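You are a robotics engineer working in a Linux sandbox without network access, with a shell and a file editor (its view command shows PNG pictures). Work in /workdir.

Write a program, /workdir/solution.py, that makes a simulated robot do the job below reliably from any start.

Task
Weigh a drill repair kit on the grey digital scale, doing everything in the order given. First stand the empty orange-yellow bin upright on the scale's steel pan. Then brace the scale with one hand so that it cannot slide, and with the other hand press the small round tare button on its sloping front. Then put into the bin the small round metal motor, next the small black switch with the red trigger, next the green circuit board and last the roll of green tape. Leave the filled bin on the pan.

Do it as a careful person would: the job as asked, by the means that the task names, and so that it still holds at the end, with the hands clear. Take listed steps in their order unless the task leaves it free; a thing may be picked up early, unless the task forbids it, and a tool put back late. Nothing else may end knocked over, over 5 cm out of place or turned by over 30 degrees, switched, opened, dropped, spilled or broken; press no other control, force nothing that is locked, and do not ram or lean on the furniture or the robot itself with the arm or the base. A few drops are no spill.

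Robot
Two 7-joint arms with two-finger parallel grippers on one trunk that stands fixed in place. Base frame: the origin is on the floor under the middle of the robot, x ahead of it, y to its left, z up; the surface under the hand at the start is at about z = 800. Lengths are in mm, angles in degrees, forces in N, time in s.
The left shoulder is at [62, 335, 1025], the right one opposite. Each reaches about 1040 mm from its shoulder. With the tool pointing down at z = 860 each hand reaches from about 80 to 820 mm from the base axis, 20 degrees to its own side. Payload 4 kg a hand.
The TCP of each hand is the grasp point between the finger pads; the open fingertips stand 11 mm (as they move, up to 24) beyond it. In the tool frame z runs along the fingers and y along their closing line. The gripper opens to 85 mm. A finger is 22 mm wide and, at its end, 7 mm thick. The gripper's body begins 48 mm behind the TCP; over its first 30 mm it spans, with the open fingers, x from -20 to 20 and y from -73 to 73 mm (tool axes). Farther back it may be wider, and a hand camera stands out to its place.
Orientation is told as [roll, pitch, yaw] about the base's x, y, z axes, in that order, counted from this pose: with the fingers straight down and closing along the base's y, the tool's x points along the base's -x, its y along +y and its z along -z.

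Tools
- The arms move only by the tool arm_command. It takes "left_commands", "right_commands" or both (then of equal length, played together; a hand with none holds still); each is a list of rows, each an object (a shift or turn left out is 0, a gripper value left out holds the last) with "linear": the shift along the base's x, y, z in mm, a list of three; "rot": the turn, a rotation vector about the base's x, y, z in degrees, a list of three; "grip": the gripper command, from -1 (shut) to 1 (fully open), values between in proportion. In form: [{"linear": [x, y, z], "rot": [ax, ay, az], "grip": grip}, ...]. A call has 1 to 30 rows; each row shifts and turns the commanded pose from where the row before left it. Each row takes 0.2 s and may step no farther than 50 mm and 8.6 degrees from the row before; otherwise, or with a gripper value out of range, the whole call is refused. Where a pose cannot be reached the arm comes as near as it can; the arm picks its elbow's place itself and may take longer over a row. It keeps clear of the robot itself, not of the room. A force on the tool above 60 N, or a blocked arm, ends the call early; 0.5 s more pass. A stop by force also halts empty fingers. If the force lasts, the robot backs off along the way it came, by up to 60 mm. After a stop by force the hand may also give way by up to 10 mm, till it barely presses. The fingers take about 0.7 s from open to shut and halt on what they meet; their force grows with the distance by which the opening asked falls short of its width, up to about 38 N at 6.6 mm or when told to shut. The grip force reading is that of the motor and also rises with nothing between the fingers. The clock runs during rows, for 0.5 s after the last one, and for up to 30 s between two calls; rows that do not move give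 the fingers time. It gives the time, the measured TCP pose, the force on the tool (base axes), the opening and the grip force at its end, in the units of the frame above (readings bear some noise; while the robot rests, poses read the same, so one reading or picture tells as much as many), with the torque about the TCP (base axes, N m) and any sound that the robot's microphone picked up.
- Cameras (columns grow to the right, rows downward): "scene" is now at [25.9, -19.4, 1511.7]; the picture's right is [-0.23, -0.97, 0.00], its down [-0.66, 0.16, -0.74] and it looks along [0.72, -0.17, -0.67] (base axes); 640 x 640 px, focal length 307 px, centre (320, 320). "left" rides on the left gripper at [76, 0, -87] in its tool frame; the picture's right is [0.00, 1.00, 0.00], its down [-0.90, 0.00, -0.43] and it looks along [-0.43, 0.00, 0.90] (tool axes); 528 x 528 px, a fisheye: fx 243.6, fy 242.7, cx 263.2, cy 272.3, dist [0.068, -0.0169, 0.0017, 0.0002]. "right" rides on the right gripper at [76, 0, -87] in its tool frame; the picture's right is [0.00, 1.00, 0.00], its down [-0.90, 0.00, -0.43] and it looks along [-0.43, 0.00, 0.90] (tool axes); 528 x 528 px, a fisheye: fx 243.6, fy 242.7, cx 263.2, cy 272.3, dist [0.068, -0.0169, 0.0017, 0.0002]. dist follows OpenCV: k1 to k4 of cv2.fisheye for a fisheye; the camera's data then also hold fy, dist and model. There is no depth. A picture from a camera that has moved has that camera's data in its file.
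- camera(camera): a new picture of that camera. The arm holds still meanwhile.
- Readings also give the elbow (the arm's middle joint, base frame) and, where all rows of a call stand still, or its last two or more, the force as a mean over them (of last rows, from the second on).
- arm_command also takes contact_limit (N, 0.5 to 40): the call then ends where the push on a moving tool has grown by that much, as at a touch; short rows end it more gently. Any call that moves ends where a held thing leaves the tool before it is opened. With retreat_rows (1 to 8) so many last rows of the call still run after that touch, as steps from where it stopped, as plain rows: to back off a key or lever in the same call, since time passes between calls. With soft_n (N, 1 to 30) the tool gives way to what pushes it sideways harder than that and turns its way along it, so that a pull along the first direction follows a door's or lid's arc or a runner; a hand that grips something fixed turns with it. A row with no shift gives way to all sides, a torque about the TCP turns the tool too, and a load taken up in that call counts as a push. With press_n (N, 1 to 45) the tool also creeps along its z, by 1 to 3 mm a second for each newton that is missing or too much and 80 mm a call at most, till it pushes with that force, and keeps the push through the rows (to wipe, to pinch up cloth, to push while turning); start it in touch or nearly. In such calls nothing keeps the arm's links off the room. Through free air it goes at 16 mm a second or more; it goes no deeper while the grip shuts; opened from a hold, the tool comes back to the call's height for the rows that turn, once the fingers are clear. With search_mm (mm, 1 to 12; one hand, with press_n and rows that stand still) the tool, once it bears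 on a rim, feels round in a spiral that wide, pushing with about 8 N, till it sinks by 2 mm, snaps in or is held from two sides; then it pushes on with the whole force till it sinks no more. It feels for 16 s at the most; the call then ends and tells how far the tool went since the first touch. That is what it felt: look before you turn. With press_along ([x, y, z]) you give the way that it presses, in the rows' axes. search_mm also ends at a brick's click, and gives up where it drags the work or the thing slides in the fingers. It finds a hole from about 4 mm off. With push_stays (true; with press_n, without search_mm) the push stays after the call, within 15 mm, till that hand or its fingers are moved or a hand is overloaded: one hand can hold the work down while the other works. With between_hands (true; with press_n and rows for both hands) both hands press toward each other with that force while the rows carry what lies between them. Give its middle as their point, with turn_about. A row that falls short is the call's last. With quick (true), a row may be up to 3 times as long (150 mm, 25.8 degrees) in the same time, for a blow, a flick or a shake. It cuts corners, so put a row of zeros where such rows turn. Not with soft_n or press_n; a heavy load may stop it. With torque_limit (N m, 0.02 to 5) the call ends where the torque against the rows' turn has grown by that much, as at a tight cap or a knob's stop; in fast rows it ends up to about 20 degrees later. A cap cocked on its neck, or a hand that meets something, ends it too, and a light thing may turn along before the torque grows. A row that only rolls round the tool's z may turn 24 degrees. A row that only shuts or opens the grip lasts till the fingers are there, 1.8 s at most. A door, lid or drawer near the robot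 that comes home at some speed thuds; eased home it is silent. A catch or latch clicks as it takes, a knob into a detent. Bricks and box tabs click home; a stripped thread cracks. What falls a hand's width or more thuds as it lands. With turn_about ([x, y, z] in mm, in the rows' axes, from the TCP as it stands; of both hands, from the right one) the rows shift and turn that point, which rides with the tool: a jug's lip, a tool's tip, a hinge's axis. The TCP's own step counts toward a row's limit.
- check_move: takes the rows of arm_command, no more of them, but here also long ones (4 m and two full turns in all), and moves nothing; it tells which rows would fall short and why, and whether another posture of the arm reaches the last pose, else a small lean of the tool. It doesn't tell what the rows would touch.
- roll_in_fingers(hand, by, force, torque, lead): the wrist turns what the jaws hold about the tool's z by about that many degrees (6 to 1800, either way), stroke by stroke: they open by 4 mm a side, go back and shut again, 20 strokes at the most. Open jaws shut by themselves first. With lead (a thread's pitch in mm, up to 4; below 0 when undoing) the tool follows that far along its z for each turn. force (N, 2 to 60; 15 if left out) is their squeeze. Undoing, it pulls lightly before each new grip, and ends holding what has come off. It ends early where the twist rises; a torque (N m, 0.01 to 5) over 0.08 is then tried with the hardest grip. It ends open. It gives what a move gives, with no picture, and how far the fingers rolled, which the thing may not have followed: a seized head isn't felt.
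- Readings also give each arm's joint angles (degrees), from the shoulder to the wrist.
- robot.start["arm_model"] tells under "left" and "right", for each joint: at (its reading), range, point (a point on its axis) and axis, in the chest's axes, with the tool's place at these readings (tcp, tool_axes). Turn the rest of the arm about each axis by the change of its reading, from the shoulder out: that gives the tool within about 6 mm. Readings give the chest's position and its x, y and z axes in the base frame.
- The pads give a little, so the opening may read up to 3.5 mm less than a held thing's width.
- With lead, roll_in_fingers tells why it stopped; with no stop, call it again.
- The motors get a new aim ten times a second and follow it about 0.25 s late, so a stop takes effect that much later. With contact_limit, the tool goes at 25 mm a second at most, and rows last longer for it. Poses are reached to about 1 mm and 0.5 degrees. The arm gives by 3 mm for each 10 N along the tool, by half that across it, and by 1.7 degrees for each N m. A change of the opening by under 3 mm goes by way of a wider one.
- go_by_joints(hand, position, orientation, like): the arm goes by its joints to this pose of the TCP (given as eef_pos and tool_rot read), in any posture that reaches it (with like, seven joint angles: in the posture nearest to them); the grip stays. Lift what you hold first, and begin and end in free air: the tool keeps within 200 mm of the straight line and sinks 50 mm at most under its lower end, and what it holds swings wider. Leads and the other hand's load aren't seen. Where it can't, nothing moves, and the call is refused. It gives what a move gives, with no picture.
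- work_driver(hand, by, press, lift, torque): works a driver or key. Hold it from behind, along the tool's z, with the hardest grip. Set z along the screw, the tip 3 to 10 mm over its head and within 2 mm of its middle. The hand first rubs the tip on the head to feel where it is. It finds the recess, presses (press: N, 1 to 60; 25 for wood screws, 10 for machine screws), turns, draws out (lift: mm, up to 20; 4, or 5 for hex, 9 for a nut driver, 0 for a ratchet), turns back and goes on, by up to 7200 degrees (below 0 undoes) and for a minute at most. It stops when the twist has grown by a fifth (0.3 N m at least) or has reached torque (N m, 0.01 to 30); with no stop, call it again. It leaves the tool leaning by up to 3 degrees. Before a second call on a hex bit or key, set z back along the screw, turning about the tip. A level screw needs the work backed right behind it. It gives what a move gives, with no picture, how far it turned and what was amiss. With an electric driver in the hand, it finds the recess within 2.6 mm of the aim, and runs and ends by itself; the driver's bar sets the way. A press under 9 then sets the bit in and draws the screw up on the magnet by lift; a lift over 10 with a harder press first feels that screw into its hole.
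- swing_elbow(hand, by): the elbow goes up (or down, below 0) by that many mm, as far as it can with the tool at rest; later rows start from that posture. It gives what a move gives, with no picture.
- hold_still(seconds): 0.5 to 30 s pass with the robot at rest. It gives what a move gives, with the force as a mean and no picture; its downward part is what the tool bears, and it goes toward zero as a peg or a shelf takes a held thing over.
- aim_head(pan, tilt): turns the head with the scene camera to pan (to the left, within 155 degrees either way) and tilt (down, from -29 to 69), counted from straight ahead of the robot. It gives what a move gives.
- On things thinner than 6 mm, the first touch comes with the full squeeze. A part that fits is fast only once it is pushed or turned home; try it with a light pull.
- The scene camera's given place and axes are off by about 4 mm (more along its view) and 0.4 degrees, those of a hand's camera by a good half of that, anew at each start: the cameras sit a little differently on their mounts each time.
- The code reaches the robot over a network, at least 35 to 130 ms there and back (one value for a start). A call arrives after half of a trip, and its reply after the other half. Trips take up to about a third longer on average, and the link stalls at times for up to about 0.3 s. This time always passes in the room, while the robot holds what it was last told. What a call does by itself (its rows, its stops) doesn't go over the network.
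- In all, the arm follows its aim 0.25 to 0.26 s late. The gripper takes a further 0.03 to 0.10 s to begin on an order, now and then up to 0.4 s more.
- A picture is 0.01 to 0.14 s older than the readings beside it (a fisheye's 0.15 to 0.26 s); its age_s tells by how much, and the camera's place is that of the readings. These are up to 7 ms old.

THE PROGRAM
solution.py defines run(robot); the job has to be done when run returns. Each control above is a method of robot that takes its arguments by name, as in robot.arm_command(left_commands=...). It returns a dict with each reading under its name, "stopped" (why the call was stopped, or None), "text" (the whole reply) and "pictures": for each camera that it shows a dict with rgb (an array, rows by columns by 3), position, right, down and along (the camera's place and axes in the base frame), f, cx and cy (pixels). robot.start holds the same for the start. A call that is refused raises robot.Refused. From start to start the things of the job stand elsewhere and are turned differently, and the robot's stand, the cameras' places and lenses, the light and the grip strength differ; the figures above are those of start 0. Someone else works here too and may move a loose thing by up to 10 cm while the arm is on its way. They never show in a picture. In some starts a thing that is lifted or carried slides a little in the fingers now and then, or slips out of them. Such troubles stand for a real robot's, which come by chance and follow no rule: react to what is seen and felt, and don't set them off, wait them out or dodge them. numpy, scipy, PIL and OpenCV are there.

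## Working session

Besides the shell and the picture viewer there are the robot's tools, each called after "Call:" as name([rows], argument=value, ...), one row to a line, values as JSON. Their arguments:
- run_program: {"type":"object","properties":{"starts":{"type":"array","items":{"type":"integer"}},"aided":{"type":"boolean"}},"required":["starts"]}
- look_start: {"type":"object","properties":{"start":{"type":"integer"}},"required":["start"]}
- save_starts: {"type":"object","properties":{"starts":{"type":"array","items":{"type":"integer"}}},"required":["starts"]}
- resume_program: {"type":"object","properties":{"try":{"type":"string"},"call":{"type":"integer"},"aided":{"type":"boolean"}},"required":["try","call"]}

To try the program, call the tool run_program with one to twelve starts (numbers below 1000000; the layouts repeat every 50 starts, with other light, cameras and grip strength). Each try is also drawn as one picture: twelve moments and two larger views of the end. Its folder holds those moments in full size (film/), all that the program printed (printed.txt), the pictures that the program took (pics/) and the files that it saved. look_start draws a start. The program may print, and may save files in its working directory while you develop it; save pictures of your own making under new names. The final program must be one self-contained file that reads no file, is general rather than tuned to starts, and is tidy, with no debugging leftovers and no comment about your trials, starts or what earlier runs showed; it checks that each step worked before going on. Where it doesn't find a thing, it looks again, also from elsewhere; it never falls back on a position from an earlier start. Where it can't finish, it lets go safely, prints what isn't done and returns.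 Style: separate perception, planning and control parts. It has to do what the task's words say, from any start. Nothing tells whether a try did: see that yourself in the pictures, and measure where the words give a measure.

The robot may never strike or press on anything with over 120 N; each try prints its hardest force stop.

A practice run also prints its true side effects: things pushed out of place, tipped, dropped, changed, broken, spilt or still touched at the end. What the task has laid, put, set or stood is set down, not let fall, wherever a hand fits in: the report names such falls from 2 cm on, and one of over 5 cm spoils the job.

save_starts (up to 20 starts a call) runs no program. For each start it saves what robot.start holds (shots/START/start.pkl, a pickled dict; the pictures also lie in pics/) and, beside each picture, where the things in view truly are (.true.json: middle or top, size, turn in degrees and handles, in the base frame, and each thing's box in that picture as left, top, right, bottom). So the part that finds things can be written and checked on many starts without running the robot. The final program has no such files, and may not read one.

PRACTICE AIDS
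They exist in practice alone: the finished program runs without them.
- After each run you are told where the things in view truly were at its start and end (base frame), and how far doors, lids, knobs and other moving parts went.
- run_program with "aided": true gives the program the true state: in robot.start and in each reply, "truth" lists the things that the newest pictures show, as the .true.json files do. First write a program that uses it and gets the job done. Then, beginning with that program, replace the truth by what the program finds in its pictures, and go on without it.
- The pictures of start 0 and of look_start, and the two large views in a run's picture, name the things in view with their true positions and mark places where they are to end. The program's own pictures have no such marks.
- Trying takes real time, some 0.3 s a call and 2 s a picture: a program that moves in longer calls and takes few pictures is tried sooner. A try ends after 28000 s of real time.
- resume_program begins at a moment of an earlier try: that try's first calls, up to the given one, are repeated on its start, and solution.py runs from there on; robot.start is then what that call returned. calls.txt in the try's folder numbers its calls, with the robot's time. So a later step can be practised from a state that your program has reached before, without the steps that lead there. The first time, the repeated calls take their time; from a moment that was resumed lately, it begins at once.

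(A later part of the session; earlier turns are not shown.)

```bash
cd /workdir/dev; ls; wc -l p*.py; cat mk_dev.sh; cat mk_slip.sh; cat p0_head.py
```

```text
a.txt
a0.txt
again_t0.pkl
again_t9.pkl
avg.py
b.txt
b0.txt
bak3
bak4
base.py
crops.py
crops2.py
ctx.py
data.py
edit.py
ev.py
ev_again.py
ev_chg.py
ev_fit.py
ev_hand.py
ev_lump.py
ev_lying.py
ev_lying2.py
ev_lying3.py
ev_more.py
ev_prop.py
ev_survey.py
ev_tumb.py
geo.py
lay.py
m0.png
m1.png
m2.png
mk_aided.sh
mk_dev.sh
mk_slip.sh
mont.py
p0_head.bak
p0_head.py
p1_see.bak
p1_see.py
p1_truth.py
p2_plan.bak
p2_plan.py
p3_control.py
p4_job.bak
p4_job.py
rep_again.py
show_fit.py
show_true.py
spy.py
t.py
t0.txt
t1.txt
tplan.py
tplan2.py
tumbled.py
x_drop.py
x_slip.py
  220 p0_head.py
  380 p1_see.py
   18 p1_truth.py
  397 p2_plan.py
  125 p3_control.py
  522 p4_job.py
 1662 total
cd /workdir/dev; python3 - <<'PY'
parts=[open(f).read().strip('\n') for f in ('p0_head.py','p1_see.py','p2_plan.py','p3_control.py','p4_job.py')]
src='\n\n\n'.join(parts)+'\n'
open('../solution.py','w').write(src+open('spy.py').read())
PY
python3 -m py_compile ../solution.py && echo built
bash /workdir/dev/mk_dev.sh; echo "_WHICH=$1; _RANGE=$2; _SEED=${3:-0}" >> /workdir/solution.py; cat /workdir/dev/x_slip.py >> /workdir/solution.py; python3 -m py_compile /workdir/solution.py
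"""Weighs a drill repair kit: bin on the pan, tare with the scale braced, four parts into the bin.

Lengths are in mm, angles in degrees, forces in N; places are in the robot's base frame.
The file has five parts: models of the things, perception, planning, control and the job.
"""
import copy
import itertools
from collections import namedtuple

import cv2
import numpy as np
from scipy.optimize import minimize
from scipy.spatial.transform import Rotation, Slerp

# =====================================================================================
# Models: geometry of the things and of the robot
# =====================================================================================

TABLE = 800.0
UP = np.array([0.0, 0.0, 1.0])
HANDS = ("left", "right")
SIDE = {"left": 1.0, "right": -1.0}


def wrap(angle):
    return (angle + 180.0) % 360.0 - 180.0


def unit(vector):
    return vector / (np.linalg.norm(vector, axis=-1, keepdims=True) + 1e-9)


def level(heading):
    """Horizontal unit vector(s) with that heading."""
    angle = np.radians(heading)
    return np.stack([np.cos(angle), np.sin(angle), np.zeros_like(angle)], axis=-1)


def turned(points, yaw):
    """Points turned about the vertical."""
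    points = np.asarray(points, float)
    return (points[..., :1] * level(yaw) + points[..., 1:2] * level(np.add(yaw, 90.0))
            + points[..., 2:] * UP)


def tool_axes(heading, tilt):
    """Tool axes (as columns): the camera's side faces `heading` and the fingers lean that way by `tilt`."""
    heading, tilt = np.broadcast_arrays(np.asarray(heading, float), np.radians(tilt))
    ahead, cos, sin = level(heading), np.cos(tilt)[..., None], np.sin(tilt)[..., None]
    x, z = ahead * cos + UP * sin, ahead * sin - UP * cos
    return np.stack([x, np.cross(z, x), z], axis=-1)


ToolPose = namedtuple("ToolPose", "at heading tilt")


class Block(namedtuple("Block", "x y half_x half_y low high top side form rise", defaults=("", "", "box", 0.0))):
    """A piece of a thing: a box, an upright drum or a lying roller, with the materials of its top and sides.

    The top of a box may rise along x; `high` is then its height at the upper end.
    """

    def rings(self):
        """The two end outlines whose hull is the block."""
        if self.form == "box":
            across = np.array([[1.0, 1.0], [-1.0, 1.0], [-1.0, -1.0], [1.0, -1.0]])
        else:
            across = level(np.arange(0.0, 360.0, 15.0))[:, :2]
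        one = np.ones(len(across))
        if self.form == "roller":
            middle, radius = (self.low + self.high) / 2, (self.high - self.low) / 2
            return [np.column_stack([one * (self.x + end * self.half_x), self.y + across[:, 0] * self.half_y,
                                     middle + across[:, 1] * radius]) for end in (-1, 1)]
        flat = across * [self.half_x, self.half_y] + [self.x, self.y]
        top = self.high + self.rise * self.half_x * (across[:, 0] - 1)
        return [np.column_stack([flat, z]) for z in (np.minimum(self.low, top), top)]


# Where the fingers take a thing: the point between the pads, the heading of the hand (None: any),
# the width there and how high the fingertips stay above the surface under the thing.
Grip = namedtuple("Grip", "x y z heading width tips")

# One way in which a thing can rest: the height of its main face, what it looks like (from the bottom up),
# the turn after which it looks the same again (0: any), the room it takes and where to grip it.
Shape = namedtuple("Shape", "name face looks period bulk grips")


class Thing:
    """A shape resting on a level surface, with its own origin at `at` and turned by `yaw`."""

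    def __init__(self, shape, at, yaw, score=0.0):
        self.shape, self.at, self.yaw, self.score = shape, np.array(at, float), float(wrap(yaw)), score

    def to_base(self, points):
        return self.at + turned(points, self.yaw)

    def to_own(self, points):
        return turned(np.asarray(points, float) - self.at, -self.yaw)

    def moved_with(self, before, after):
        """The thing as it stands when what carries it has moved from `before` to `after`."""
        return Thing(self.shape, after.to_base(before.to_own(self.at)), self.yaw + after.yaw - before.yaw)

    def on_bench(self):
        return self.at[2] < TABLE + PAN_HEIGHT / 2

    def prisms(self, blocks=None):
        """Blocks as rows of x, y, yaw, half sizes, corner radius, rise and top in the base frame."""
        return np.array([[*self.to_base([b.x, b.y, 0.0])[:2], self.yaw, b.half_x, b.half_y,
                          b.half_x if b.form == "drum" else 0.0, b.rise, self.at[2] + b.high]
                         for b in (self.shape.bulk if blocks is None else blocks)])


BIN_HALF, BIN_HEIGHT, BIN_WALL = np.array([100.0, 70.0]), 50.0, 3.0
BIN = Shape("bin", BIN_HEIGHT,
            [Block(0, 0, *BIN_HALF, 0, 46, "orange", "orange"), Block(0, 0, *BIN_HALF + 2, 46, BIN_HEIGHT, "orange", "orange")],
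            180, [Block(0, 0, *BIN_HALF, 0, BIN_HEIGHT)],
            [grip for side in (-1, 1) for tips in (22, 31) for share in (0, -0.25, 0.25, -0.5, 0.5)
             for grip in (Grip(100 * share, side * 68.5, 40, 0, BIN_WALL, tips),
                          Grip(side * 98.5, 70 * share, 40, 90, BIN_WALL, tips))])


def bin_walls(height, thickness):
    """The bin's two short walls and its two long ones, thickened outward."""
    x, y = BIN_HALF - BIN_WALL + thickness / 2
    return ([Block(side * x, 0, thickness / 2, y + thickness / 2, 0, height) for side in (-1, 1)]
            + [Block(0, side * y, x + thickness / 2, thickness / 2, 0, height) for side in (-1, 1)])


MOTOR = Shape("motor", 57,
              [Block(0, 0, 18.5, 18.5, 0, 50, "steel", "steel", "drum"), Block(0, 0, 17.3, 17.3, 57, 57, "metal", "metal", "drum")]
              + [Block(x, y, 2 + abs(y) / 6, 2 + abs(x) / 6, 57, 57, "iron", "iron") for x, y in ((12, 0), (0, 12), (-12, 0), (0, -12))]
              + [Block(0, 0, 5.5, 5.5, 66, 77, "iron", "iron", "drum")],
              90, [Block(0, 0, 19, 19, 0, 70, form="drum")], [Grip(0, 0, 42, None, 38, 28)])
SWITCH = Shape("switch", 18,
               [Block(32.5, 4, 6, 14, 3, 15, "red", "red"), Block(0, 0.5, 16.5, 20.5, 0, 18, "dark", "dark"),
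                Block(-1.5, 3.7, 10.8, 12.5, 18, 21.5, "plate", "plate")],
               360, [Block(11, 0, 28, 22, 0, 21)], [Grip(0, 0, 12, 0, 42, tips) for tips in (4, 8)])
BOARD = Shape("board", 6,
              [Block(0, 0, 35, 23, 0, 2, "green", "green"), Block(0.5, 0, 4.5, 20.5, 2, 4, "gold", "gold"),
               Block(23, -11.5, 8, 7, 2, 4, "gold", "gold"), Block(-20, 0, 12.5, 20, 2, 17, "fins", "fins")],
              360, [Block(0, 0, 35, 23, 0, 18)], [Grip(-20, 0, 12, 0, 40, 6)])
TAPE = Shape("tape", 19,
             [Block(0, 0, 31, 31, 0, 19, "green", "green", "drum"), Block(0, 0, 21, 21, 19, 19, "gold", "gold", "drum"),
              Block(0, 0, 17.5, 17.5, 19, 19, "hole", "hole", "drum")],
             0, [Block(0, 0, 31, 31, 0, 19, form="drum")], [Grip(0, 0, 12, None, 62, tips) for tips in (4, 8)])

# The other ways in which the parts may come to rest after a fall.
MOTOR_LYING = Shape("motor", 19,
                    [Block(0, 0, 28, 18.5, 0.5, 37.5, "steel", "steel", "roller"), Block(-25, 0, 3.5, 18, 1, 37, "dark", "dark", "roller"),
                     Block(-18, 0, 3.5, 13, 35, 35, "shine", "shine"), Block(22, 0, 6.5, 13, 35, 35, "shine", "shine"),
                     Block(43, 0, 5.5, 5.5, 13.5, 24.5, "iron", "iron", "roller")],
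                    360, [Block(10, 0, 39, 19, 0, 38)], [Grip(0, 0, 19, 0, 38, tips) for tips in (5, 9)])
SWITCH_FLIPPED = SWITCH._replace(looks=[block._replace(y=-block.y) for block in SWITCH.looks[:2]])
SWITCH_ON_SIDE = Shape("switch", 30, [Block(32.5, 0, 6, 6, 7, 33, "red", "red"), Block(0, 0, 16.5, 9, 0, 42, "dark", "dark")],
                       360, [Block(11, 0, 28, 11, 0, 42)], [Grip(0, 0, 24, 0, 18, tips) for tips in (10, 20)])
BOARD_FLIPPED = Shape("board", 17, [Block(0, 0, 35, 23, 14, 17, "green", "green"), Block(0, 0, 31, 19, 17, 17, "dark", "dark")],
                      180, [Block(0, 0, 35, 23, 0, 20)], [Grip(0, 0, 14, 0, 46, 4)])
TAPE_ON_EDGE = Shape("tape", 31, [Block(0, 0, 9.5, 31, 0, 62, "green", "green", "roller")],
                     180, [Block(0, 0, 11, 31, 0, 62)], [Grip(0, 0, 38, 90, 19, 22)])

# The shapes of each thing; the first is the one in which it is laid out.
SHAPES = {"bin": [BIN], "tape": [TAPE, TAPE_ON_EDGE], "board": [BOARD, BOARD_FLIPPED],
          "switch": [SWITCH, SWITCH_FLIPPED, SWITCH_ON_SIDE], "motor": [MOTOR, MOTOR_LYING]}
PARTS = ("motor", "switch", "board", "tape")

# The scale's own frame lies on the table under the pan's middle; x points to its back, y to its left.
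PAN_HALF, PAN_HEIGHT = np.array([114.0, 158.0]), 105.0
SLOPE = np.radians(31.0)
BUTTON = np.array([-165.0, -60.0, 66.0])
BUTTON_AXIS = np.array([np.sin(SLOPE), 0.0, -np.cos(SLOPE)])
DIGITS = np.array([120.0, 0.0, 381.0])
HOUSING = [Block(0, 0, 120, 150, 12, 88, "paint", "shade"), Block(-160, 0, 40, 150, 12, 88, "paint", "shade", rise=np.tan(SLOPE))]
PAN = Block(0, 0, *PAN_HALF, 98, PAN_HEIGHT, "pan", "pan")
MAST = [Block(137, 0, 13, 13, 88, 330, "paint", "paint", "drum"), Block(140, 0, 24, 88, 320, 420)]
SCALE = Shape("scale", PAN_HEIGHT, HOUSING + [MAST[0]._replace(high=150), PAN], 360, [PAN] + HOUSING, [])
KEY = Shape("button", BUTTON[2], [Block(2.5, 0, 8, 8.5, 68, 71, "iron", "iron", "drum", np.tan(SLOPE))], 360, [], [])


def size_of(shape):
    return max(max(abs(block.x) + block.half_x, abs(block.y) + block.half_y) for block in shape.looks)


def is_round(shape):
    return shape.bulk[0].form == "drum"


def slope_point(x, y):
    """The point of the scale's sloping front above (x, y), in the scale's frame."""
    return np.array([x, y, 40.0 + (x + 200.0) * np.tan(SLOPE)])


UPPER_ARM, FOREARM, HAND_LENGTH, FULL_OPENING = 420.8, 314.3, 309.5, 85.0


def shoulder(hand):
    return np.array([62.0, 332.0 * SIDE[hand], 1025.0])


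def tip_reach(opening):
    """How far the fingertips stand beyond the TCP."""
    return np.sqrt(57.15 ** 2 - (opening / 2 - 4.9) ** 2) - 32.5


def hand_balls(opening):
    """The hand up to the wrist as balls in the tool frame: rows of x, y, z and radius."""
    tip, pad = tip_reach(opening), opening / 2
    knuckle_y, knuckle_z = np.interp(opening, [0, 50, 85], [55, 62, 62]), np.interp(opening, [0, 85], [-60, -86])
    rods = [((0, 0, -120), (0, 0, -200), 39, 4), ((0, 0, -225), (0, 0, -HAND_LENGTH), 47, 3),
            ((0, -22, -68), (0, 22, -68), 20, 3), ((0, -22, -90), (0, 22, -90), 21, 3),
            ((58, 0, -112), (82, 0, -99), 22, 2), ((68, -30, -154), (68, 30, -154), 18, 4)]
    for s, f in itertools.product((-1, 1), (-1, 1)):
        rods += [((s * 8, f * (pad + 3.5), tip - 3), (s * 8, f * (pad + 3.5), tip - 36), 3.5, 6),
                 ((s * 4, f * (pad + 6.5), tip - 11), (s * 4, f * (pad + 6.5), tip - 40), 6, 4),
                 ((s * 6, f * (pad + 24), tip - 48), (s * 6, f * knuckle_y, knuckle_z), 7.5, 7),
                 ((s * 12.5, f * (pad + 8), tip - 50), (s * 12.5, f * 13, -77), 7, 5)]
    return np.vstack([np.column_stack([np.linspace(a, b, count), np.full(count, radius)])
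                      for a, b, radius, count in rods])
```

```bash
cd /workdir/dev; cat p4_job.py
```

```text
# =====================================================================================
# The job: what is known of the bench, how things are handled, and the steps in their order
# =====================================================================================

ATTEMPTS = 8
HEAD_VIEWS = ((3.0, 45.0), (25.0, 50.0), (-25.0, 50.0))
LOOKOUTS = (("left", (480.0, 320.0)), ("right", (480.0, -300.0)), ("left", (520.0, 40.0)))
BENCH_MIDDLE, BENCH_RADIUS = np.array([560.0, 50.0, TABLE]), 680.0
BRACE_FORCE, BUTTON_FORCE = 15.0, 8.0
LEVELLING_FORCE = 12.0  # turns a bin that hangs askew in the fingers till it stands flat

# What a hand carries: how it is held, where it was taken from and how much lower than planned it may hang.
Load = namedtuple("Load", "hold origin sag")


class Setback(Exception):
    """An attempt has failed; the step may be tried again."""


class Bench:
    """Where the scale and the resting things were last seen."""

    def __init__(self):
        self.scale = self.scale_from_head = None
        self.things, self.sightings, self.first_views = {}, [], {}
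        self.missing, self.fallen, self.dropped = set(SHAPES), set(), set()

    def note(self, thing):
        """Takes down a thing's place; what lies in the bin goes with it."""
        name = thing.shape.name
        for part in self.contents() if name == "bin" else ():
            self.things[part.shape.name] = part.moved_with(self.things[name], thing)
        self.things[name] = thing
        self.missing.discard(name)
        self.sightings.append(thing)

    def take(self, name):
        self.missing.add(name)
        return self.things.pop(name)

    def lose(self, name):
        """Takes down that a thing has to be sought and may have tumbled."""
        self.missing.add(name)
        self.fallen.add(name)

    def shapes(self, name):
        return SHAPES[name] if name in self.fallen else SHAPES[name][:1]

    def neighbours(self, name):
        """The things on which this one cannot lie."""
        return [thing for key, thing in self.things.items()
                if key != name and (thing.on_bench() or "bin" not in (key, name))]

    def contents(self):
        """The parts that lie in the bin on the pan."""
        bin_ = self.things.get("bin")
        return [thing for name, thing in self.things.items()
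                if name != "bin" and bin_ and not thing.on_bench() and covers(bin_, thing.at)]

    def may_lean(self, name):
        """Whether this is the bin, and it has fallen where it may rest partly on the scale or on a part."""
        thing = self.things[name]
        return name == "bin" and name in self.dropped and thing.on_bench() and (
            covers(self.scale, thing.at, 130.0) or any(covers(thing, part.at, 45.0) for part in self.neighbours(name)))

    def low(self, but=()):
        return np.vstack([self.scale.prisms()] + [thing.prisms(bin_walls(BIN_HEIGHT, BIN_WALL) if name == "bin" else None)
                                                  for name, thing in self.things.items() if name not in but])

    def tall(self):
        return back_of_bench(self.scale, self.sightings)

    def obstacles(self, but=()):
        return np.vstack([self.low(but), self.tall()])

    def seek(self, picture, name):
        """Looks for a thing all over the bench and the pan; tells whether it is seen.

        Clutter is easily taken for a tumbled thing, so on the bench that is sought only where something has changed.
        """
        shapes, share = (SHAPES[name], LENIENT) if picture.only_changes else (SHAPES[name][:1], 1.0)
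        others, pan = self.neighbours(name), self.scale.at + PAN_HEIGHT * UP
        seen = best_of([find(picture, shapes, BENCH_MIDDLE, BENCH_RADIUS, self.scale, others, share),
                        find(picture, self.shapes(name), pan, 190.0, self.scale, others)], share)
        if seen:
            self.note(turned_least(seen, self.things.get(name, seen)))
            self.fallen |= {name} if picture.only_changes else set()
        return bool(seen)

    def review(self, picture, name):
        """Looks at a thing again, and at all that lies in it; gives how far it has moved."""
        before, share = self.things[name], LENIENT if name in self.fallen else 1.0
        seen = find_again(picture, before, self.shapes(name), self.scale, self.neighbours(name), share)
        if seen is None:
            self.missing.add(name)
            raise Setback(f"the {name} is no longer where it was")
        self.note(seen)
        for part in self.contents() if name == "bin" else ():
            self.note(best_of([find_in_place(picture, part)]) or part)
        return distance_between(before, seen)

    def review_scale(self, picture):
        """Compares the scale in a picture of the head camera with the one before; tells whether it has clearly moved."""
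        seen = find_scale_again(picture, self.scale_from_head, 120.0)
        moved = seen and seen.score > FOUND and distance_between(self.scale_from_head, seen) > 9
        if moved:
            self.scale, self.scale_from_head = self.scale.moved_with(self.scale_from_head, seen), seen
        return moved


class Handler:
    """Moves the hands among the things, searches, picks up and sets down, checking each move."""

    def __init__(self, arms, bench):
        self.arms, self.bench = arms, bench
        self.load, self.failed_poses = None, []

    def go(self, hand, goal):
        """Takes a hand, and what it holds, to a pose by a clear path."""
        loaded = self.load and self.load.hold.hand == hand
        balls = hand_balls(self.arms.opening(hand))
        if loaded:
            balls = np.vstack([balls, load_balls(self.load.hold, self.load.origin.shape) + [0, 0, 0, self.load.sag]])
        for _ in range(2):
            path = plan_path(hand, self.arms.pose(hand), goal, balls, self.bench.low(), self.bench.tall(), keep_low=loaded)
            there = self.arms.follow(hand, path, 28.0 if loaded else 40.0)
            stopped = self.arms.reading["stopped"]
            self.check_load()
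            if stopped:
                break
            self.arms.raise_elbow(hand)
            if there:
                return
        self.failed_poses.append((hand, goal))
        raise Setback(f"the {hand} arm " + ("has met something on its way" if stopped else "falls short"))

    def park(self, hands=HANDS):
        for hand in hands:
            if not self.arms.is_at(hand, home(hand), within=15.0):
                self.go(hand, home(hand))
                if np.abs(self.arms.read(hand, "joint angles") - posture(hand, home(hand))[0]).max() > 35:
                    self.arms.go_by_joints(hand, home(hand))

    def travel(self, hand, goal, opening):
        """Takes an empty hand to a pose, with the other one out of its way."""
        self.park([other(hand)])
        if abs(self.arms.opening(hand) - opening) > 1.5:
            self.arms.set_opening(hand, opening)
        self.go(hand, goal)

    def views(self):
        """Pictures of the bench from one place after another."""
        for hand in HANDS:
            if self.bench.scale and not self.arms.is_at(hand, home(hand), within=15.0):
                yield self.arms.picture(hand)
        if self.bench.scale:
            self.park()
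        for view in HEAD_VIEWS:
            self.arms.aim_head(*view)
            picture = self.arms.picture("scene")
            if self.bench.scale is None:
                self.bench.scale = self.bench.scale_from_head = find_scale(picture)
            if self.bench.scale:
                if self.bench.first_views.setdefault(view, picture) is not picture:
                    yield picture.changes_since(self.bench.first_views[view])
                yield picture
                yield from (self.arms.picture(hand) for hand in HANDS if view == HEAD_VIEWS[0])
        for hand, place in LOOKOUTS if self.bench.scale else ():
            self.travel(hand, ToolPose(np.array([*place, 1060.0]), 0.0, 20.0), FULL_OPENING)
            yield self.arms.picture(hand)

    def locate(self, names):
        """Searches for those of the things whose place is not known."""
        missing = [name for name in names if name in self.bench.missing]
        for picture in self.views() if missing else ():
            missing = [name for name in missing if not self.bench.seek(picture, name)]
            if not missing:
                return
        if missing:
            raise Setback(f"the {' and the '.join(missing) if self.bench.scale else 'scale'} cannot be found")

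    def holds_for(self, thing, but):
        """The ways to pick a thing up; those like one that has failed come last."""
        def penalty(hold):
            pose = raised(holding(hold, thing), HOVER)
            return 15.0 * sum(hand == hold.hand and np.linalg.norm(failed.at - pose.at) < 15
                              and abs(wrap(failed.heading - pose.heading)) < 20 for hand, failed in self.failed_poses)

        obstacles, leaning = self.bench.obstacles(but), self.bench.may_lean(thing.shape.name)
        holds = possible_holds(thing, obstacles, (60.0, 45.0)) if leaning else possible_holds(thing, obstacles)
        return sorted((hold._replace(cost=hold.cost + penalty(hold)) for hold in holds), key=lambda hold: hold.cost)

    def aim(self, name, hold, allowed):
        """The gripping pose by a new look at the thing, which must not have moved by more than is allowed."""
        moved = self.bench.review(self.arms.picture(hold.hand), name)
        if moved > allowed:
            self.arms.wait(1.0)
            self.bench.review(self.arms.picture(hold.hand), name)
            raise Setback(f"the {name} is not where it was seen")
        pose = holding(hold, self.bench.things[name])
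        if strain_with_hover(hold.hand, pose) >= BARRED:
            raise Setback(f"the {name} is out of this hold's reach")
        return pose

    def close_in(self, name, hold):
        """The gripping pose, found by two more looks at a thing as the hand comes nearer."""
        hand, shape = hold.hand, self.bench.things[name].shape
        pose = self.aim(name, hold, 25.0)
        near = HOVER if name in self.bench.fallen else shape.bulk[0].high - hold.grip.tips + 14.0
        self.arms.follow(hand, [raised(pose, HOVER), raised(pose, near)], 25.0)
        pose = self.aim(name, hold, 9.0)
        if np.linalg.norm((self.arms.pose(hand).at - pose.at)[:2]) > 3:
            self.arms.follow(hand, [raised(pose, near)])
        return pose

    def pick(self, name, hold):
        """Closes the fingers on a thing in the planned hold. What has fallen is taken as deep as the fingers get."""
        hand, pose = hold.hand, holding(hold, self.bench.things[name])
        fallen, sag = name in self.bench.fallen, 45.0 * self.bench.may_lean(name)
        self.travel(hand, raised(pose, HOVER + sag), hold.opening)
        pose = pose if sag else self.close_in(name, hold)
        if self.arms.feel_toward(hand, pose.at, 5.0) and fallen:
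            self.arms.shift(hand, (10.0 if sag else 3.0) * UP)
        if fallen or self.arms.is_at(hand, pose, within=7.0):
            self.arms.set_opening(hand, 0.0)
            if self.arms.grips(hand, hold.grip.width) or (fallen and name != "bin" and self.arms.opening(hand) > 8):
                self.load = Load(hold, self.bench.take(name), sag)
                return
            self.arms.set_opening(hand, hold.opening)
        self.failed_poses.append((hand, raised(pose, HOVER)))
        self.bench.lose(name)
        raise Setback(f"the fingers have missed the {name}")

    def lift(self):
        self.arms.shift(self.load.hold.hand, 35.0 * UP, 12.0)
        self.check_load()

    def check_load(self):
        if self.load and self.arms.has_lost_load(self.load.hold.hand):
            (hold, origin, _), self.load = self.load, None
            self.arms.set_opening(hold.hand, hold.opening)
            self.bench.lose(origin.shape.name)
            self.bench.dropped.add(origin.shape.name)
            raise Setback(f"the {origin.shape.name} has slipped out of the fingers")

    def hover(self, goal):
        self.go(self.load.hold.hand, raised(holding(self.load.hold, goal), HOVER))

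    def set_down(self, goal, highest):
        """Lowers the load till it touches and lets go there; tells whether that was low enough over the goal."""
        hand, pose = self.load.hold.hand, holding(self.load.hold, goal)
        deepest = pose.at - (20.0 + self.load.sag) * UP
        touched = self.arms.feel_toward(hand, deepest, 3.0)
        if touched and goal.shape is BIN and not self.arms.is_at(hand, pose):
            self.arms.feel_toward(hand, deepest, LEVELLING_FORCE)
        self.check_load()
        height = self.arms.pose(hand).at[2] - pose.at[2]
        if touched and height < highest + self.load.sag:
            self.release(goal)
            return True
        self.arms.shift(hand, max(HOVER - height, 20.0) * UP)
        self.check_load()
        return False

    def release(self, place):
        hand, self.load = self.load.hold.hand, None
        self.arms.set_opening(hand, self.arms.opening(hand) + (24.0 if place.shape is BIN else RELEASE_PLAY))
        self.arms.shift(hand, HOVER * UP)
        self.bench.note(place)

    def clear_hands(self):
        """Puts back what is carried and lifts the hands off whatever they are at."""
        if self.load:
            origin = self.load.origin
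            self.hover(origin)
            if not self.set_down(origin, highest=HOVER):
                raise Setback(f"the {origin.shape.name} cannot be put back")
        for hand in HANDS:
            height = self.arms.pose(hand).at[2]
            if height < TABLE + 220:
                self.arms.shift(hand, HOVER * UP)


class Job:
    """The steps of the job. Each raises a Setback unless it has been seen or felt to work."""

    def __init__(self, robot):
        self.arms, self.bench = Arms(robot), Bench()
        self.handler = Handler(self.arms, self.bench)
        self.untared_width = None

    def persist(self, step, *arguments):
        """Tries a step till it works; gives the last setback if it does not."""
        setback = None
        for _ in range(ATTEMPTS):
            try:
                if setback:
                    self.handler.clear_hands()
                return step(*arguments)
            except Setback as reason:
                setback = reason
                log("SETBACK", reason)
        return setback

    def survey(self):
        waiting = [hand for hand in HANDS if not (self.arms.is_at(hand, home(hand)) or self.arms.go_by_joints(hand, home(hand)))]
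        if not all(self.arms.go_by_joints(hand, home(hand)) for hand in waiting):
            raise Setback("the arms cannot get out of the head camera's view")
        self.handler.locate(SHAPES)
        hand, pose = plan_scale_view(self.bench.scale)
        self.handler.travel(hand, pose, FULL_OPENING)
        seen = find_scale_again(self.arms.picture(hand), self.bench.scale, 30.0)
        self.bench.scale = seen or self.bench.scale

    def check_scale(self):
        self.arms.aim_head(*HEAD_VIEWS[0])
        return self.bench.review_scale(self.arms.picture("scene"))

    def view_bin(self):
        """Looks at the whole bin with the nearer hand; gives the picture and how far the bin has moved."""
        hand = min(HANDS, key=lambda hand: np.linalg.norm(self.arms.pose(hand).at - self.bench.things["bin"].at))
        self.handler.park([other(hand)])
        pose = self.arms.pose(hand)
        self.handler.go(hand, plan_bin_view(hand, self.bench.things["bin"], pose.heading, pose.tilt))
        picture = self.picture_past_load(hand)
        return picture, self.bench.review(picture, "bin")

    def picture_past_load(self, hand):
        picture, load = self.arms.picture(hand), self.handler.load
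        if load:
            picture.hide(placed(load_balls(load.hold, load.origin.shape), self.arms.pose(hand)) + [0, 0, 12, 12])
        return picture

    def bin_overhangs(self, by=6.0):
        bin_ = self.bench.things["bin"]
        return bin_.on_bench() or pan_margin(self.bench.scale, bin_.at, bin_.yaw) < -by

    def stand_bin_on_pan(self):
        """Carries the bin onto the pan or, if it stands there over the edge, slides it wholly on."""
        self.handler.locate(["bin"])
        if self.bin_overhangs():
            self.check_scale()
        if not self.bin_overhangs():
            return
        if self.bench.may_lean("bin"):
            self.view_bin()
        bin_, scale = self.bench.things["bin"], self.bench.scale
        plan = plan_bin(bin_, self.handler.holds_for(bin_, ["bin"]), scale)
        if plan is None:
            raise Setback("the bin is out of reach")
        hold, goal = plan
        self.handler.pick("bin", hold)
        if bin_.on_bench():
            self.handler.lift()
            self.handler.hover(goal)
            if self.check_scale():
                goal = goal.moved_with(scale, self.bench.scale)
                self.handler.hover(goal)
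            if not self.handler.set_down(goal, highest=30.0):
                raise Setback("the bin does not come to rest on the pan")
        else:
            self.bench.note(self.handler.load.origin)
            self.arms.follow(hold.hand, [holding(hold, goal)], 6.0)
            self.handler.check_load()
            self.handler.release(goal)
        self.view_bin()
        if self.bin_overhangs():
            raise Setback("the bin is not wholly on the pan")

    def tare(self):
        self.handler.park()
        self.check_scale()
        self.stand_bin_on_pan()
        self.handler.park()
        scale = self.bench.scale
        self.untared_width = self.untared_width or display_width(self.arms.picture("scene"), scale)
        plan = plan_tare(scale, np.vstack([scale.prisms([PAN]), self.bench.things["bin"].prisms()]))
        if plan is None:
            raise Setback("the tare button is out of reach")
        bracer, brace, press = plan
        presser, axis = other(bracer), turned(BUTTON_AXIS, scale.yaw)
        for hand in HANDS:
            self.arms.set_opening(hand, 0.0)
        self.handler.go(presser, press._replace(at=press.at - 60 * axis))
        brace = brace._replace(at=brace.at + self.button_offset(presser))
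        self.handler.go(bracer, raised(brace, 40.0))
        if not (self.arms.feel_toward(bracer, brace.at - 15 * UP, 4.0) and self.arms.is_at(bracer, brace, within=12.0)
                and self.arms.push(bracer, -UP, BRACE_FORCE, 2.0, keep=True) > BRACE_FORCE / 2):
            raise Setback("the scale cannot be braced")
        button = press.at + self.button_offset(presser)
        self.arms.follow(presser, [press._replace(at=button - 22 * axis)], 20.0)
        clicks = self.arms.clicks
        if self.arms.force_along(bracer, -UP) > BRACE_FORCE / 2 and self.arms.feel_toward(presser, button + 12 * axis, 3.0):
            self.arms.push(presser, axis, BUTTON_FORCE, 1.4)
        self.arms.shift(presser, -50 * axis)
        self.arms.wait(1.5)
        self.arms.shift(bracer, 50 * UP)
        self.handler.park()
        width = display_width(self.arms.picture("scene"), scale)
        if not (width < 0.85 * self.untared_width if width and self.untared_width else self.arms.clicks > clicks):
            raise Setback("the scale has not taken the tare")

    def button_offset(self, hand):
        offset = find_button(self.arms.picture(hand), self.bench.scale)
        if offset is None:
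            raise Setback("the tare button is not where it was expected")
        return offset

    def plan_place(self, part, holds, blocked=()):
        """The hold and the place in the bin for a part, chosen so that the later parts fit in too; or None."""
        bench, bin_, name = self.bench, self.bench.things["bin"], part.shape.name
        fixed = np.vstack([bin_.prisms(bin_walls(42.0, 60.0)), bench.scale.prisms(MAST)]
                          + [thing.prisms() for thing in (*bench.contents(), *blocked) if thing is not part])
        spots = [Spots(part.shape, holds, bin_, fixed)]
        if not len(spots[0].cost):
            return None
        for index in range(PARTS.index(name) + 1, len(PARTS)):
            if PARTS[index] in bench.things:
                later, obstacles = bench.things[PARTS[index]], bench.obstacles(PARTS[:index + 1])
                relay = plan_relay(later, possible_holds(later, obstacles), bin_, bench.scale, obstacles)
                spots.append(Spots(later.shape, possible_holds(relay[1] if relay else later, obstacles), bin_, fixed))
        return plan_packing([spot for spot in spots if len(spot.cost)], bin_)[0]

    def is_in_bin(self, name):
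        return self.bench.things.get(name) in self.bench.contents()

    def put_into_bin(self, name):
        self.handler.locate(["bin"])
        over_bin = any(covers(self.bench.things["bin"], self.arms.pose(hand).at, 80.0) for hand in HANDS)
        if name in self.bench.missing and over_bin:
            self.look_in_bin(name)
        self.handler.locate([name])
        if not self.is_in_bin(name) or self.can_be_laid_anew(name):
            self.bench.dropped.discard(name)
            self.carry_to_bin(name)
        if not self.look_in_bin(name):
            raise Setback(f"the {name} is not seen in the bin")

    def can_be_laid_anew(self, name):
        """Whether a part has fallen into the bin and the fingers have room to take it up again."""
        part = self.bench.things[name]
        return name in self.bench.dropped and part.score > 0 and any(
            hold.cost < 45 for hold in self.handler.holds_for(part, [name]))

    def carry_to_bin(self, name):
        self.stand_bin_on_pan()
        part = self.bench.things[name]
        relay = plan_relay(part, self.handler.holds_for(part, [name]), self.bench.things["bin"], self.bench.scale,
                           self.bench.obstacles([name]))
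        if relay:
            self.move_on_bench(name, *relay)
            part = self.bench.things[name]
        plan = self.plan_place(part, self.handler.holds_for(part, [name]))
        if plan is None:
            raise Setback(f"no hand can take the {name} to the bin")
        hold, goal = plan
        self.handler.pick(name, hold)
        self.handler.lift()
        self.lay_in_bin(hold, goal)

    def move_on_bench(self, name, hold, place):
        self.handler.pick(name, hold)
        self.handler.lift()
        self.handler.hover(place)
        if not self.handler.set_down(place, highest=18.0):
            raise Setback(f"the {name} does not come to rest on the bench")
        self.bench.review(self.arms.picture(hold.hand), name)

    def lay_in_bin(self, hold, goal):
        """Takes the load to its place in the bin, or to another if the bin is moved or the place is blocked."""
        hand, blocked, moved = hold.hand, [], np.inf
        for _ in range(ATTEMPTS):
            self.handler.hover(goal)
            if moved < 12 or stands_still(self.picture_past_load(hand), self.bench.things["bin"]):
                if self.handler.set_down(goal, highest=26.0 if blocked else 14.0):
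                    return
                blocked.append(goal)
            moved = self.view_bin()[1]
            blocked = blocked if moved < 12 else []
            plan = None if self.bin_overhangs(by=30.0) else self.plan_place(goal, [hold], blocked)
            if plan is None:
                break
            goal = plan[1]
        raise Setback(f"there is no place for the {goal.shape.name} in the bin")

    def look_in_bin(self, name):
        """Whether a part is seen in the bin from close by."""
        picture = self.view_bin()[0]
        bin_, others = self.bench.things["bin"], [thing for thing in self.bench.contents() if thing.shape.name != name]
        seen = best_of([find_in_place(picture, self.bench.take(name))]) if self.is_in_bin(name) else None
        patch = None if seen else find_newcomer(picture, bin_, others)
        if patch is not None:
            seen = find(picture, SHAPES[name], patch, 40.0, self.bench.scale, others, LENIENT) or Thing(SHAPES[name][0], patch, 0.0)
        if seen:
            self.bench.note(seen)
        return self.is_in_bin(name)

    def finish(self):
        """Leaves the filled bin wholly on the pan, with the hands clear."""
        self.stand_bin_on_pan()
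        self.handler.park()
        if self.bench.review(self.arms.picture("scene"), "bin") > 35:
            raise Setback("the bin has been moved")


def run(robot):
    job = Job(robot)
    steps = ([("find the scale, the bin and the parts", job.survey), ("stand the bin on the pan", job.stand_bin_on_pan),
              ("tare the scale", job.tare)] + [(f"put the {name} into the bin", job.put_into_bin, name) for name in PARTS]
             + [("leave the filled bin wholly on the pan", job.finish)])
    for index, (_, step, *arguments) in enumerate(steps):
        try:
            trouble = job.persist(step, *arguments)
        except robot.Refused as refusal:
            trouble = refusal
        if trouble:
            if job.bench.scale:
                job.persist(job.handler.clear_hands)
                job.persist(job.handler.park)
            print(f"Stopped because {trouble}. Not done: " + "; ".join(step[0] for step in steps[index:]) + ".")
            return
    print("The bin stands on the tared scale with the motor, the switch, the board and the tape in it.")
```

```bash
cd /workdir/dev; cat p3_control.py
```

```text
# =====================================================================================
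# Control: moves, guarded moves, grips and pushes
# =====================================================================================

FINGERS_DOWN = np.diag([-1.0, 1.0, -1.0])
ROWS_PER_CALL = 30


class Arms:
    """Both arms, with their newest readings."""

    def __init__(self, robot):
        self.robot, self.reading, self.clicks, self.head = robot, robot.start, 0, None

    def read(self, hand, name):
        return np.array(self.reading[f"{hand}_{name}"], float)

    def axes(self, hand):
        return Rotation.from_euler("xyz", self.read(hand, "tool_rot"), degrees=True).as_matrix() @ FINGERS_DOWN

    def pose(self, hand):
        x, y, z = self.axes(hand).T
        return ToolPose(self.read(hand, "eef_pos"), np.degrees(np.arctan2(y[0], -y[1])), np.degrees(np.arctan2(x[2], -z[2])))

    def opening(self, hand):
        return float(self.read(hand, "opening"))

    def balls(self):
        """The room that the hands and arms take, as balls in the base frame."""
        balls = []
        for hand in HANDS:
            pose = self.pose(hand)
            arm = np.linspace([*posture(hand, pose)[2], 48.0], [*self.read(hand, "elbow"), 50.0], 8)
            balls += [placed(hand_balls(self.opening(hand)), pose), arm, np.linspace(arm[-1], [*shoulder(hand), 75.0], 10)]
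        return np.vstack(balls)

    def is_at(self, hand, pose, within=6.0):
        askew = Rotation.from_matrix(tool_axes(pose.heading, pose.tilt) @ self.axes(hand).T).magnitude()
        return np.linalg.norm(self.read(hand, "eef_pos") - pose.at) < within and np.degrees(askew) < within / 2

    def command(self, hand, rows, **options):
        """Plays the rows; tells whether they ran to their end."""
        for first in range(0, len(rows), ROWS_PER_CALL):
            self.reading = self.robot.arm_command(**{f"{hand}_commands": rows[first:first + ROWS_PER_CALL]}, **options)
            self.clicks += "heard: click" in self.reading["text"]
            if self.reading["stopped"]:
                return False
        return True

    def rows(self, hand, poses, step):
        """Rows through the poses, of `step` mm at most, that ease in and out."""
        places = np.array([self.read(hand, "eef_pos")] + [pose.at for pose in poses])
        turns = Rotation.from_matrix([self.axes(hand)] + [tool_axes(pose.heading, pose.tilt) for pose in poses])
        effort = np.maximum(np.linalg.norm(np.diff(places, axis=0), axis=1) / step,
                            np.degrees((turns[1:] * turns[:-1].inv()).magnitude()) / min(8.0, step / 4.5))
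        effort = np.concatenate([[0.0], np.cumsum(effort + 1e-6)])
        full = int(np.ceil(effort[-1]))
        shares = np.cumsum([0.0, 0.5] + [1.0] * (full - 1) + [0.5]) / full
        marks = np.minimum(shares * effort[-1], effort[-1])
        shifts = np.diff(np.column_stack([np.interp(marks, effort, places[:, i]) for i in range(3)]), axis=0)
        turns = Slerp(effort, turns)(marks)
        return [{"linear": shift.tolist(), "rot": turn.tolist()}
                for shift, turn in zip(shifts, (turns[1:] * turns[:-1].inv()).as_rotvec(degrees=True))]

    def follow(self, hand, poses, step=40.0):
        """Goes through the poses in free air; tells whether the hand got there."""
        return self.command(hand, self.rows(hand, poses, step)) and self.is_at(hand, poses[-1])

    def feel_toward(self, hand, place, force):
        """Goes straight toward a place, slowly; tells whether it met something on the way."""
        way = place - self.read(hand, "eef_pos")
        count = int(np.ceil(np.linalg.norm(way) / 3.5))
        return not self.command(hand, [{"linear": (way / count).tolist()}] * count, contact_limit=force)

    def shift(self, hand, way, step=20.0):
        count = int(np.ceil(np.linalg.norm(way) / step))
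        self.command(hand, [{"linear": (way / count).tolist()}] * count)

    def push(self, hand, direction, force, seconds, keep=False):
        """Pushes along a direction, from a touch, and gives the force felt; with `keep` the push stays on."""
        self.command(hand, [{}] * int(seconds / 0.2), press_n=force, press_along=direction.tolist(), push_stays=keep)
        return self.force_along(hand, direction)

    def force_along(self, hand, direction):
        return -float(self.read(hand, "ft_force") @ direction)

    def set_opening(self, hand, opening):
        self.command(hand, [{"grip": float(np.clip(2 * opening / FULL_OPENING - 1, -1, 1))}])

    def grips(self, hand, width):
        """Whether the shut fingers have something of about this width between them."""
        return abs(self.opening(hand) - width) < min(7.0, 0.65 * width)

    def has_lost_load(self, hand):
        return self.opening(hand) < 1.1 or "left the tool" in (self.reading["stopped"] or "")

    def wait(self, seconds):
        self.reading = self.robot.hold_still(seconds=seconds)

    def picture(self, camera):
        return Picture(self.robot.camera(camera=camera)["pictures"][camera], self.balls())

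    def aim_head(self, pan, tilt):
        if self.head != (pan, tilt):
            self.reading, self.head = self.robot.aim_head(pan=pan, tilt=tilt), (pan, tilt)

    def go_by_joints(self, hand, pose):
        """Goes to a pose in free air and ends with the elbow up; tells whether the arm could."""
        turn = Rotation.from_matrix(tool_axes(pose.heading, pose.tilt) @ FINGERS_DOWN).as_euler("xyz", degrees=True)
        try:
            self.reading = self.robot.go_by_joints(hand=hand, position=pose.at.tolist(), orientation=turn.tolist(),
                                                   like=posture(hand, pose)[0].tolist())
        except self.robot.Refused:
            return False
        return self.is_at(hand, pose)

    def elbow_sag(self, hand):
        return posture(hand, self.pose(hand))[1][2] - self.read(hand, "elbow")[2]

    def raise_elbow(self, hand):
        """Brings back an elbow that has drifted sideways."""
        if self.elbow_sag(hand) > 45:
            self.reading = self.robot.swing_elbow(hand=hand, by=float(self.elbow_sag(hand)))
```

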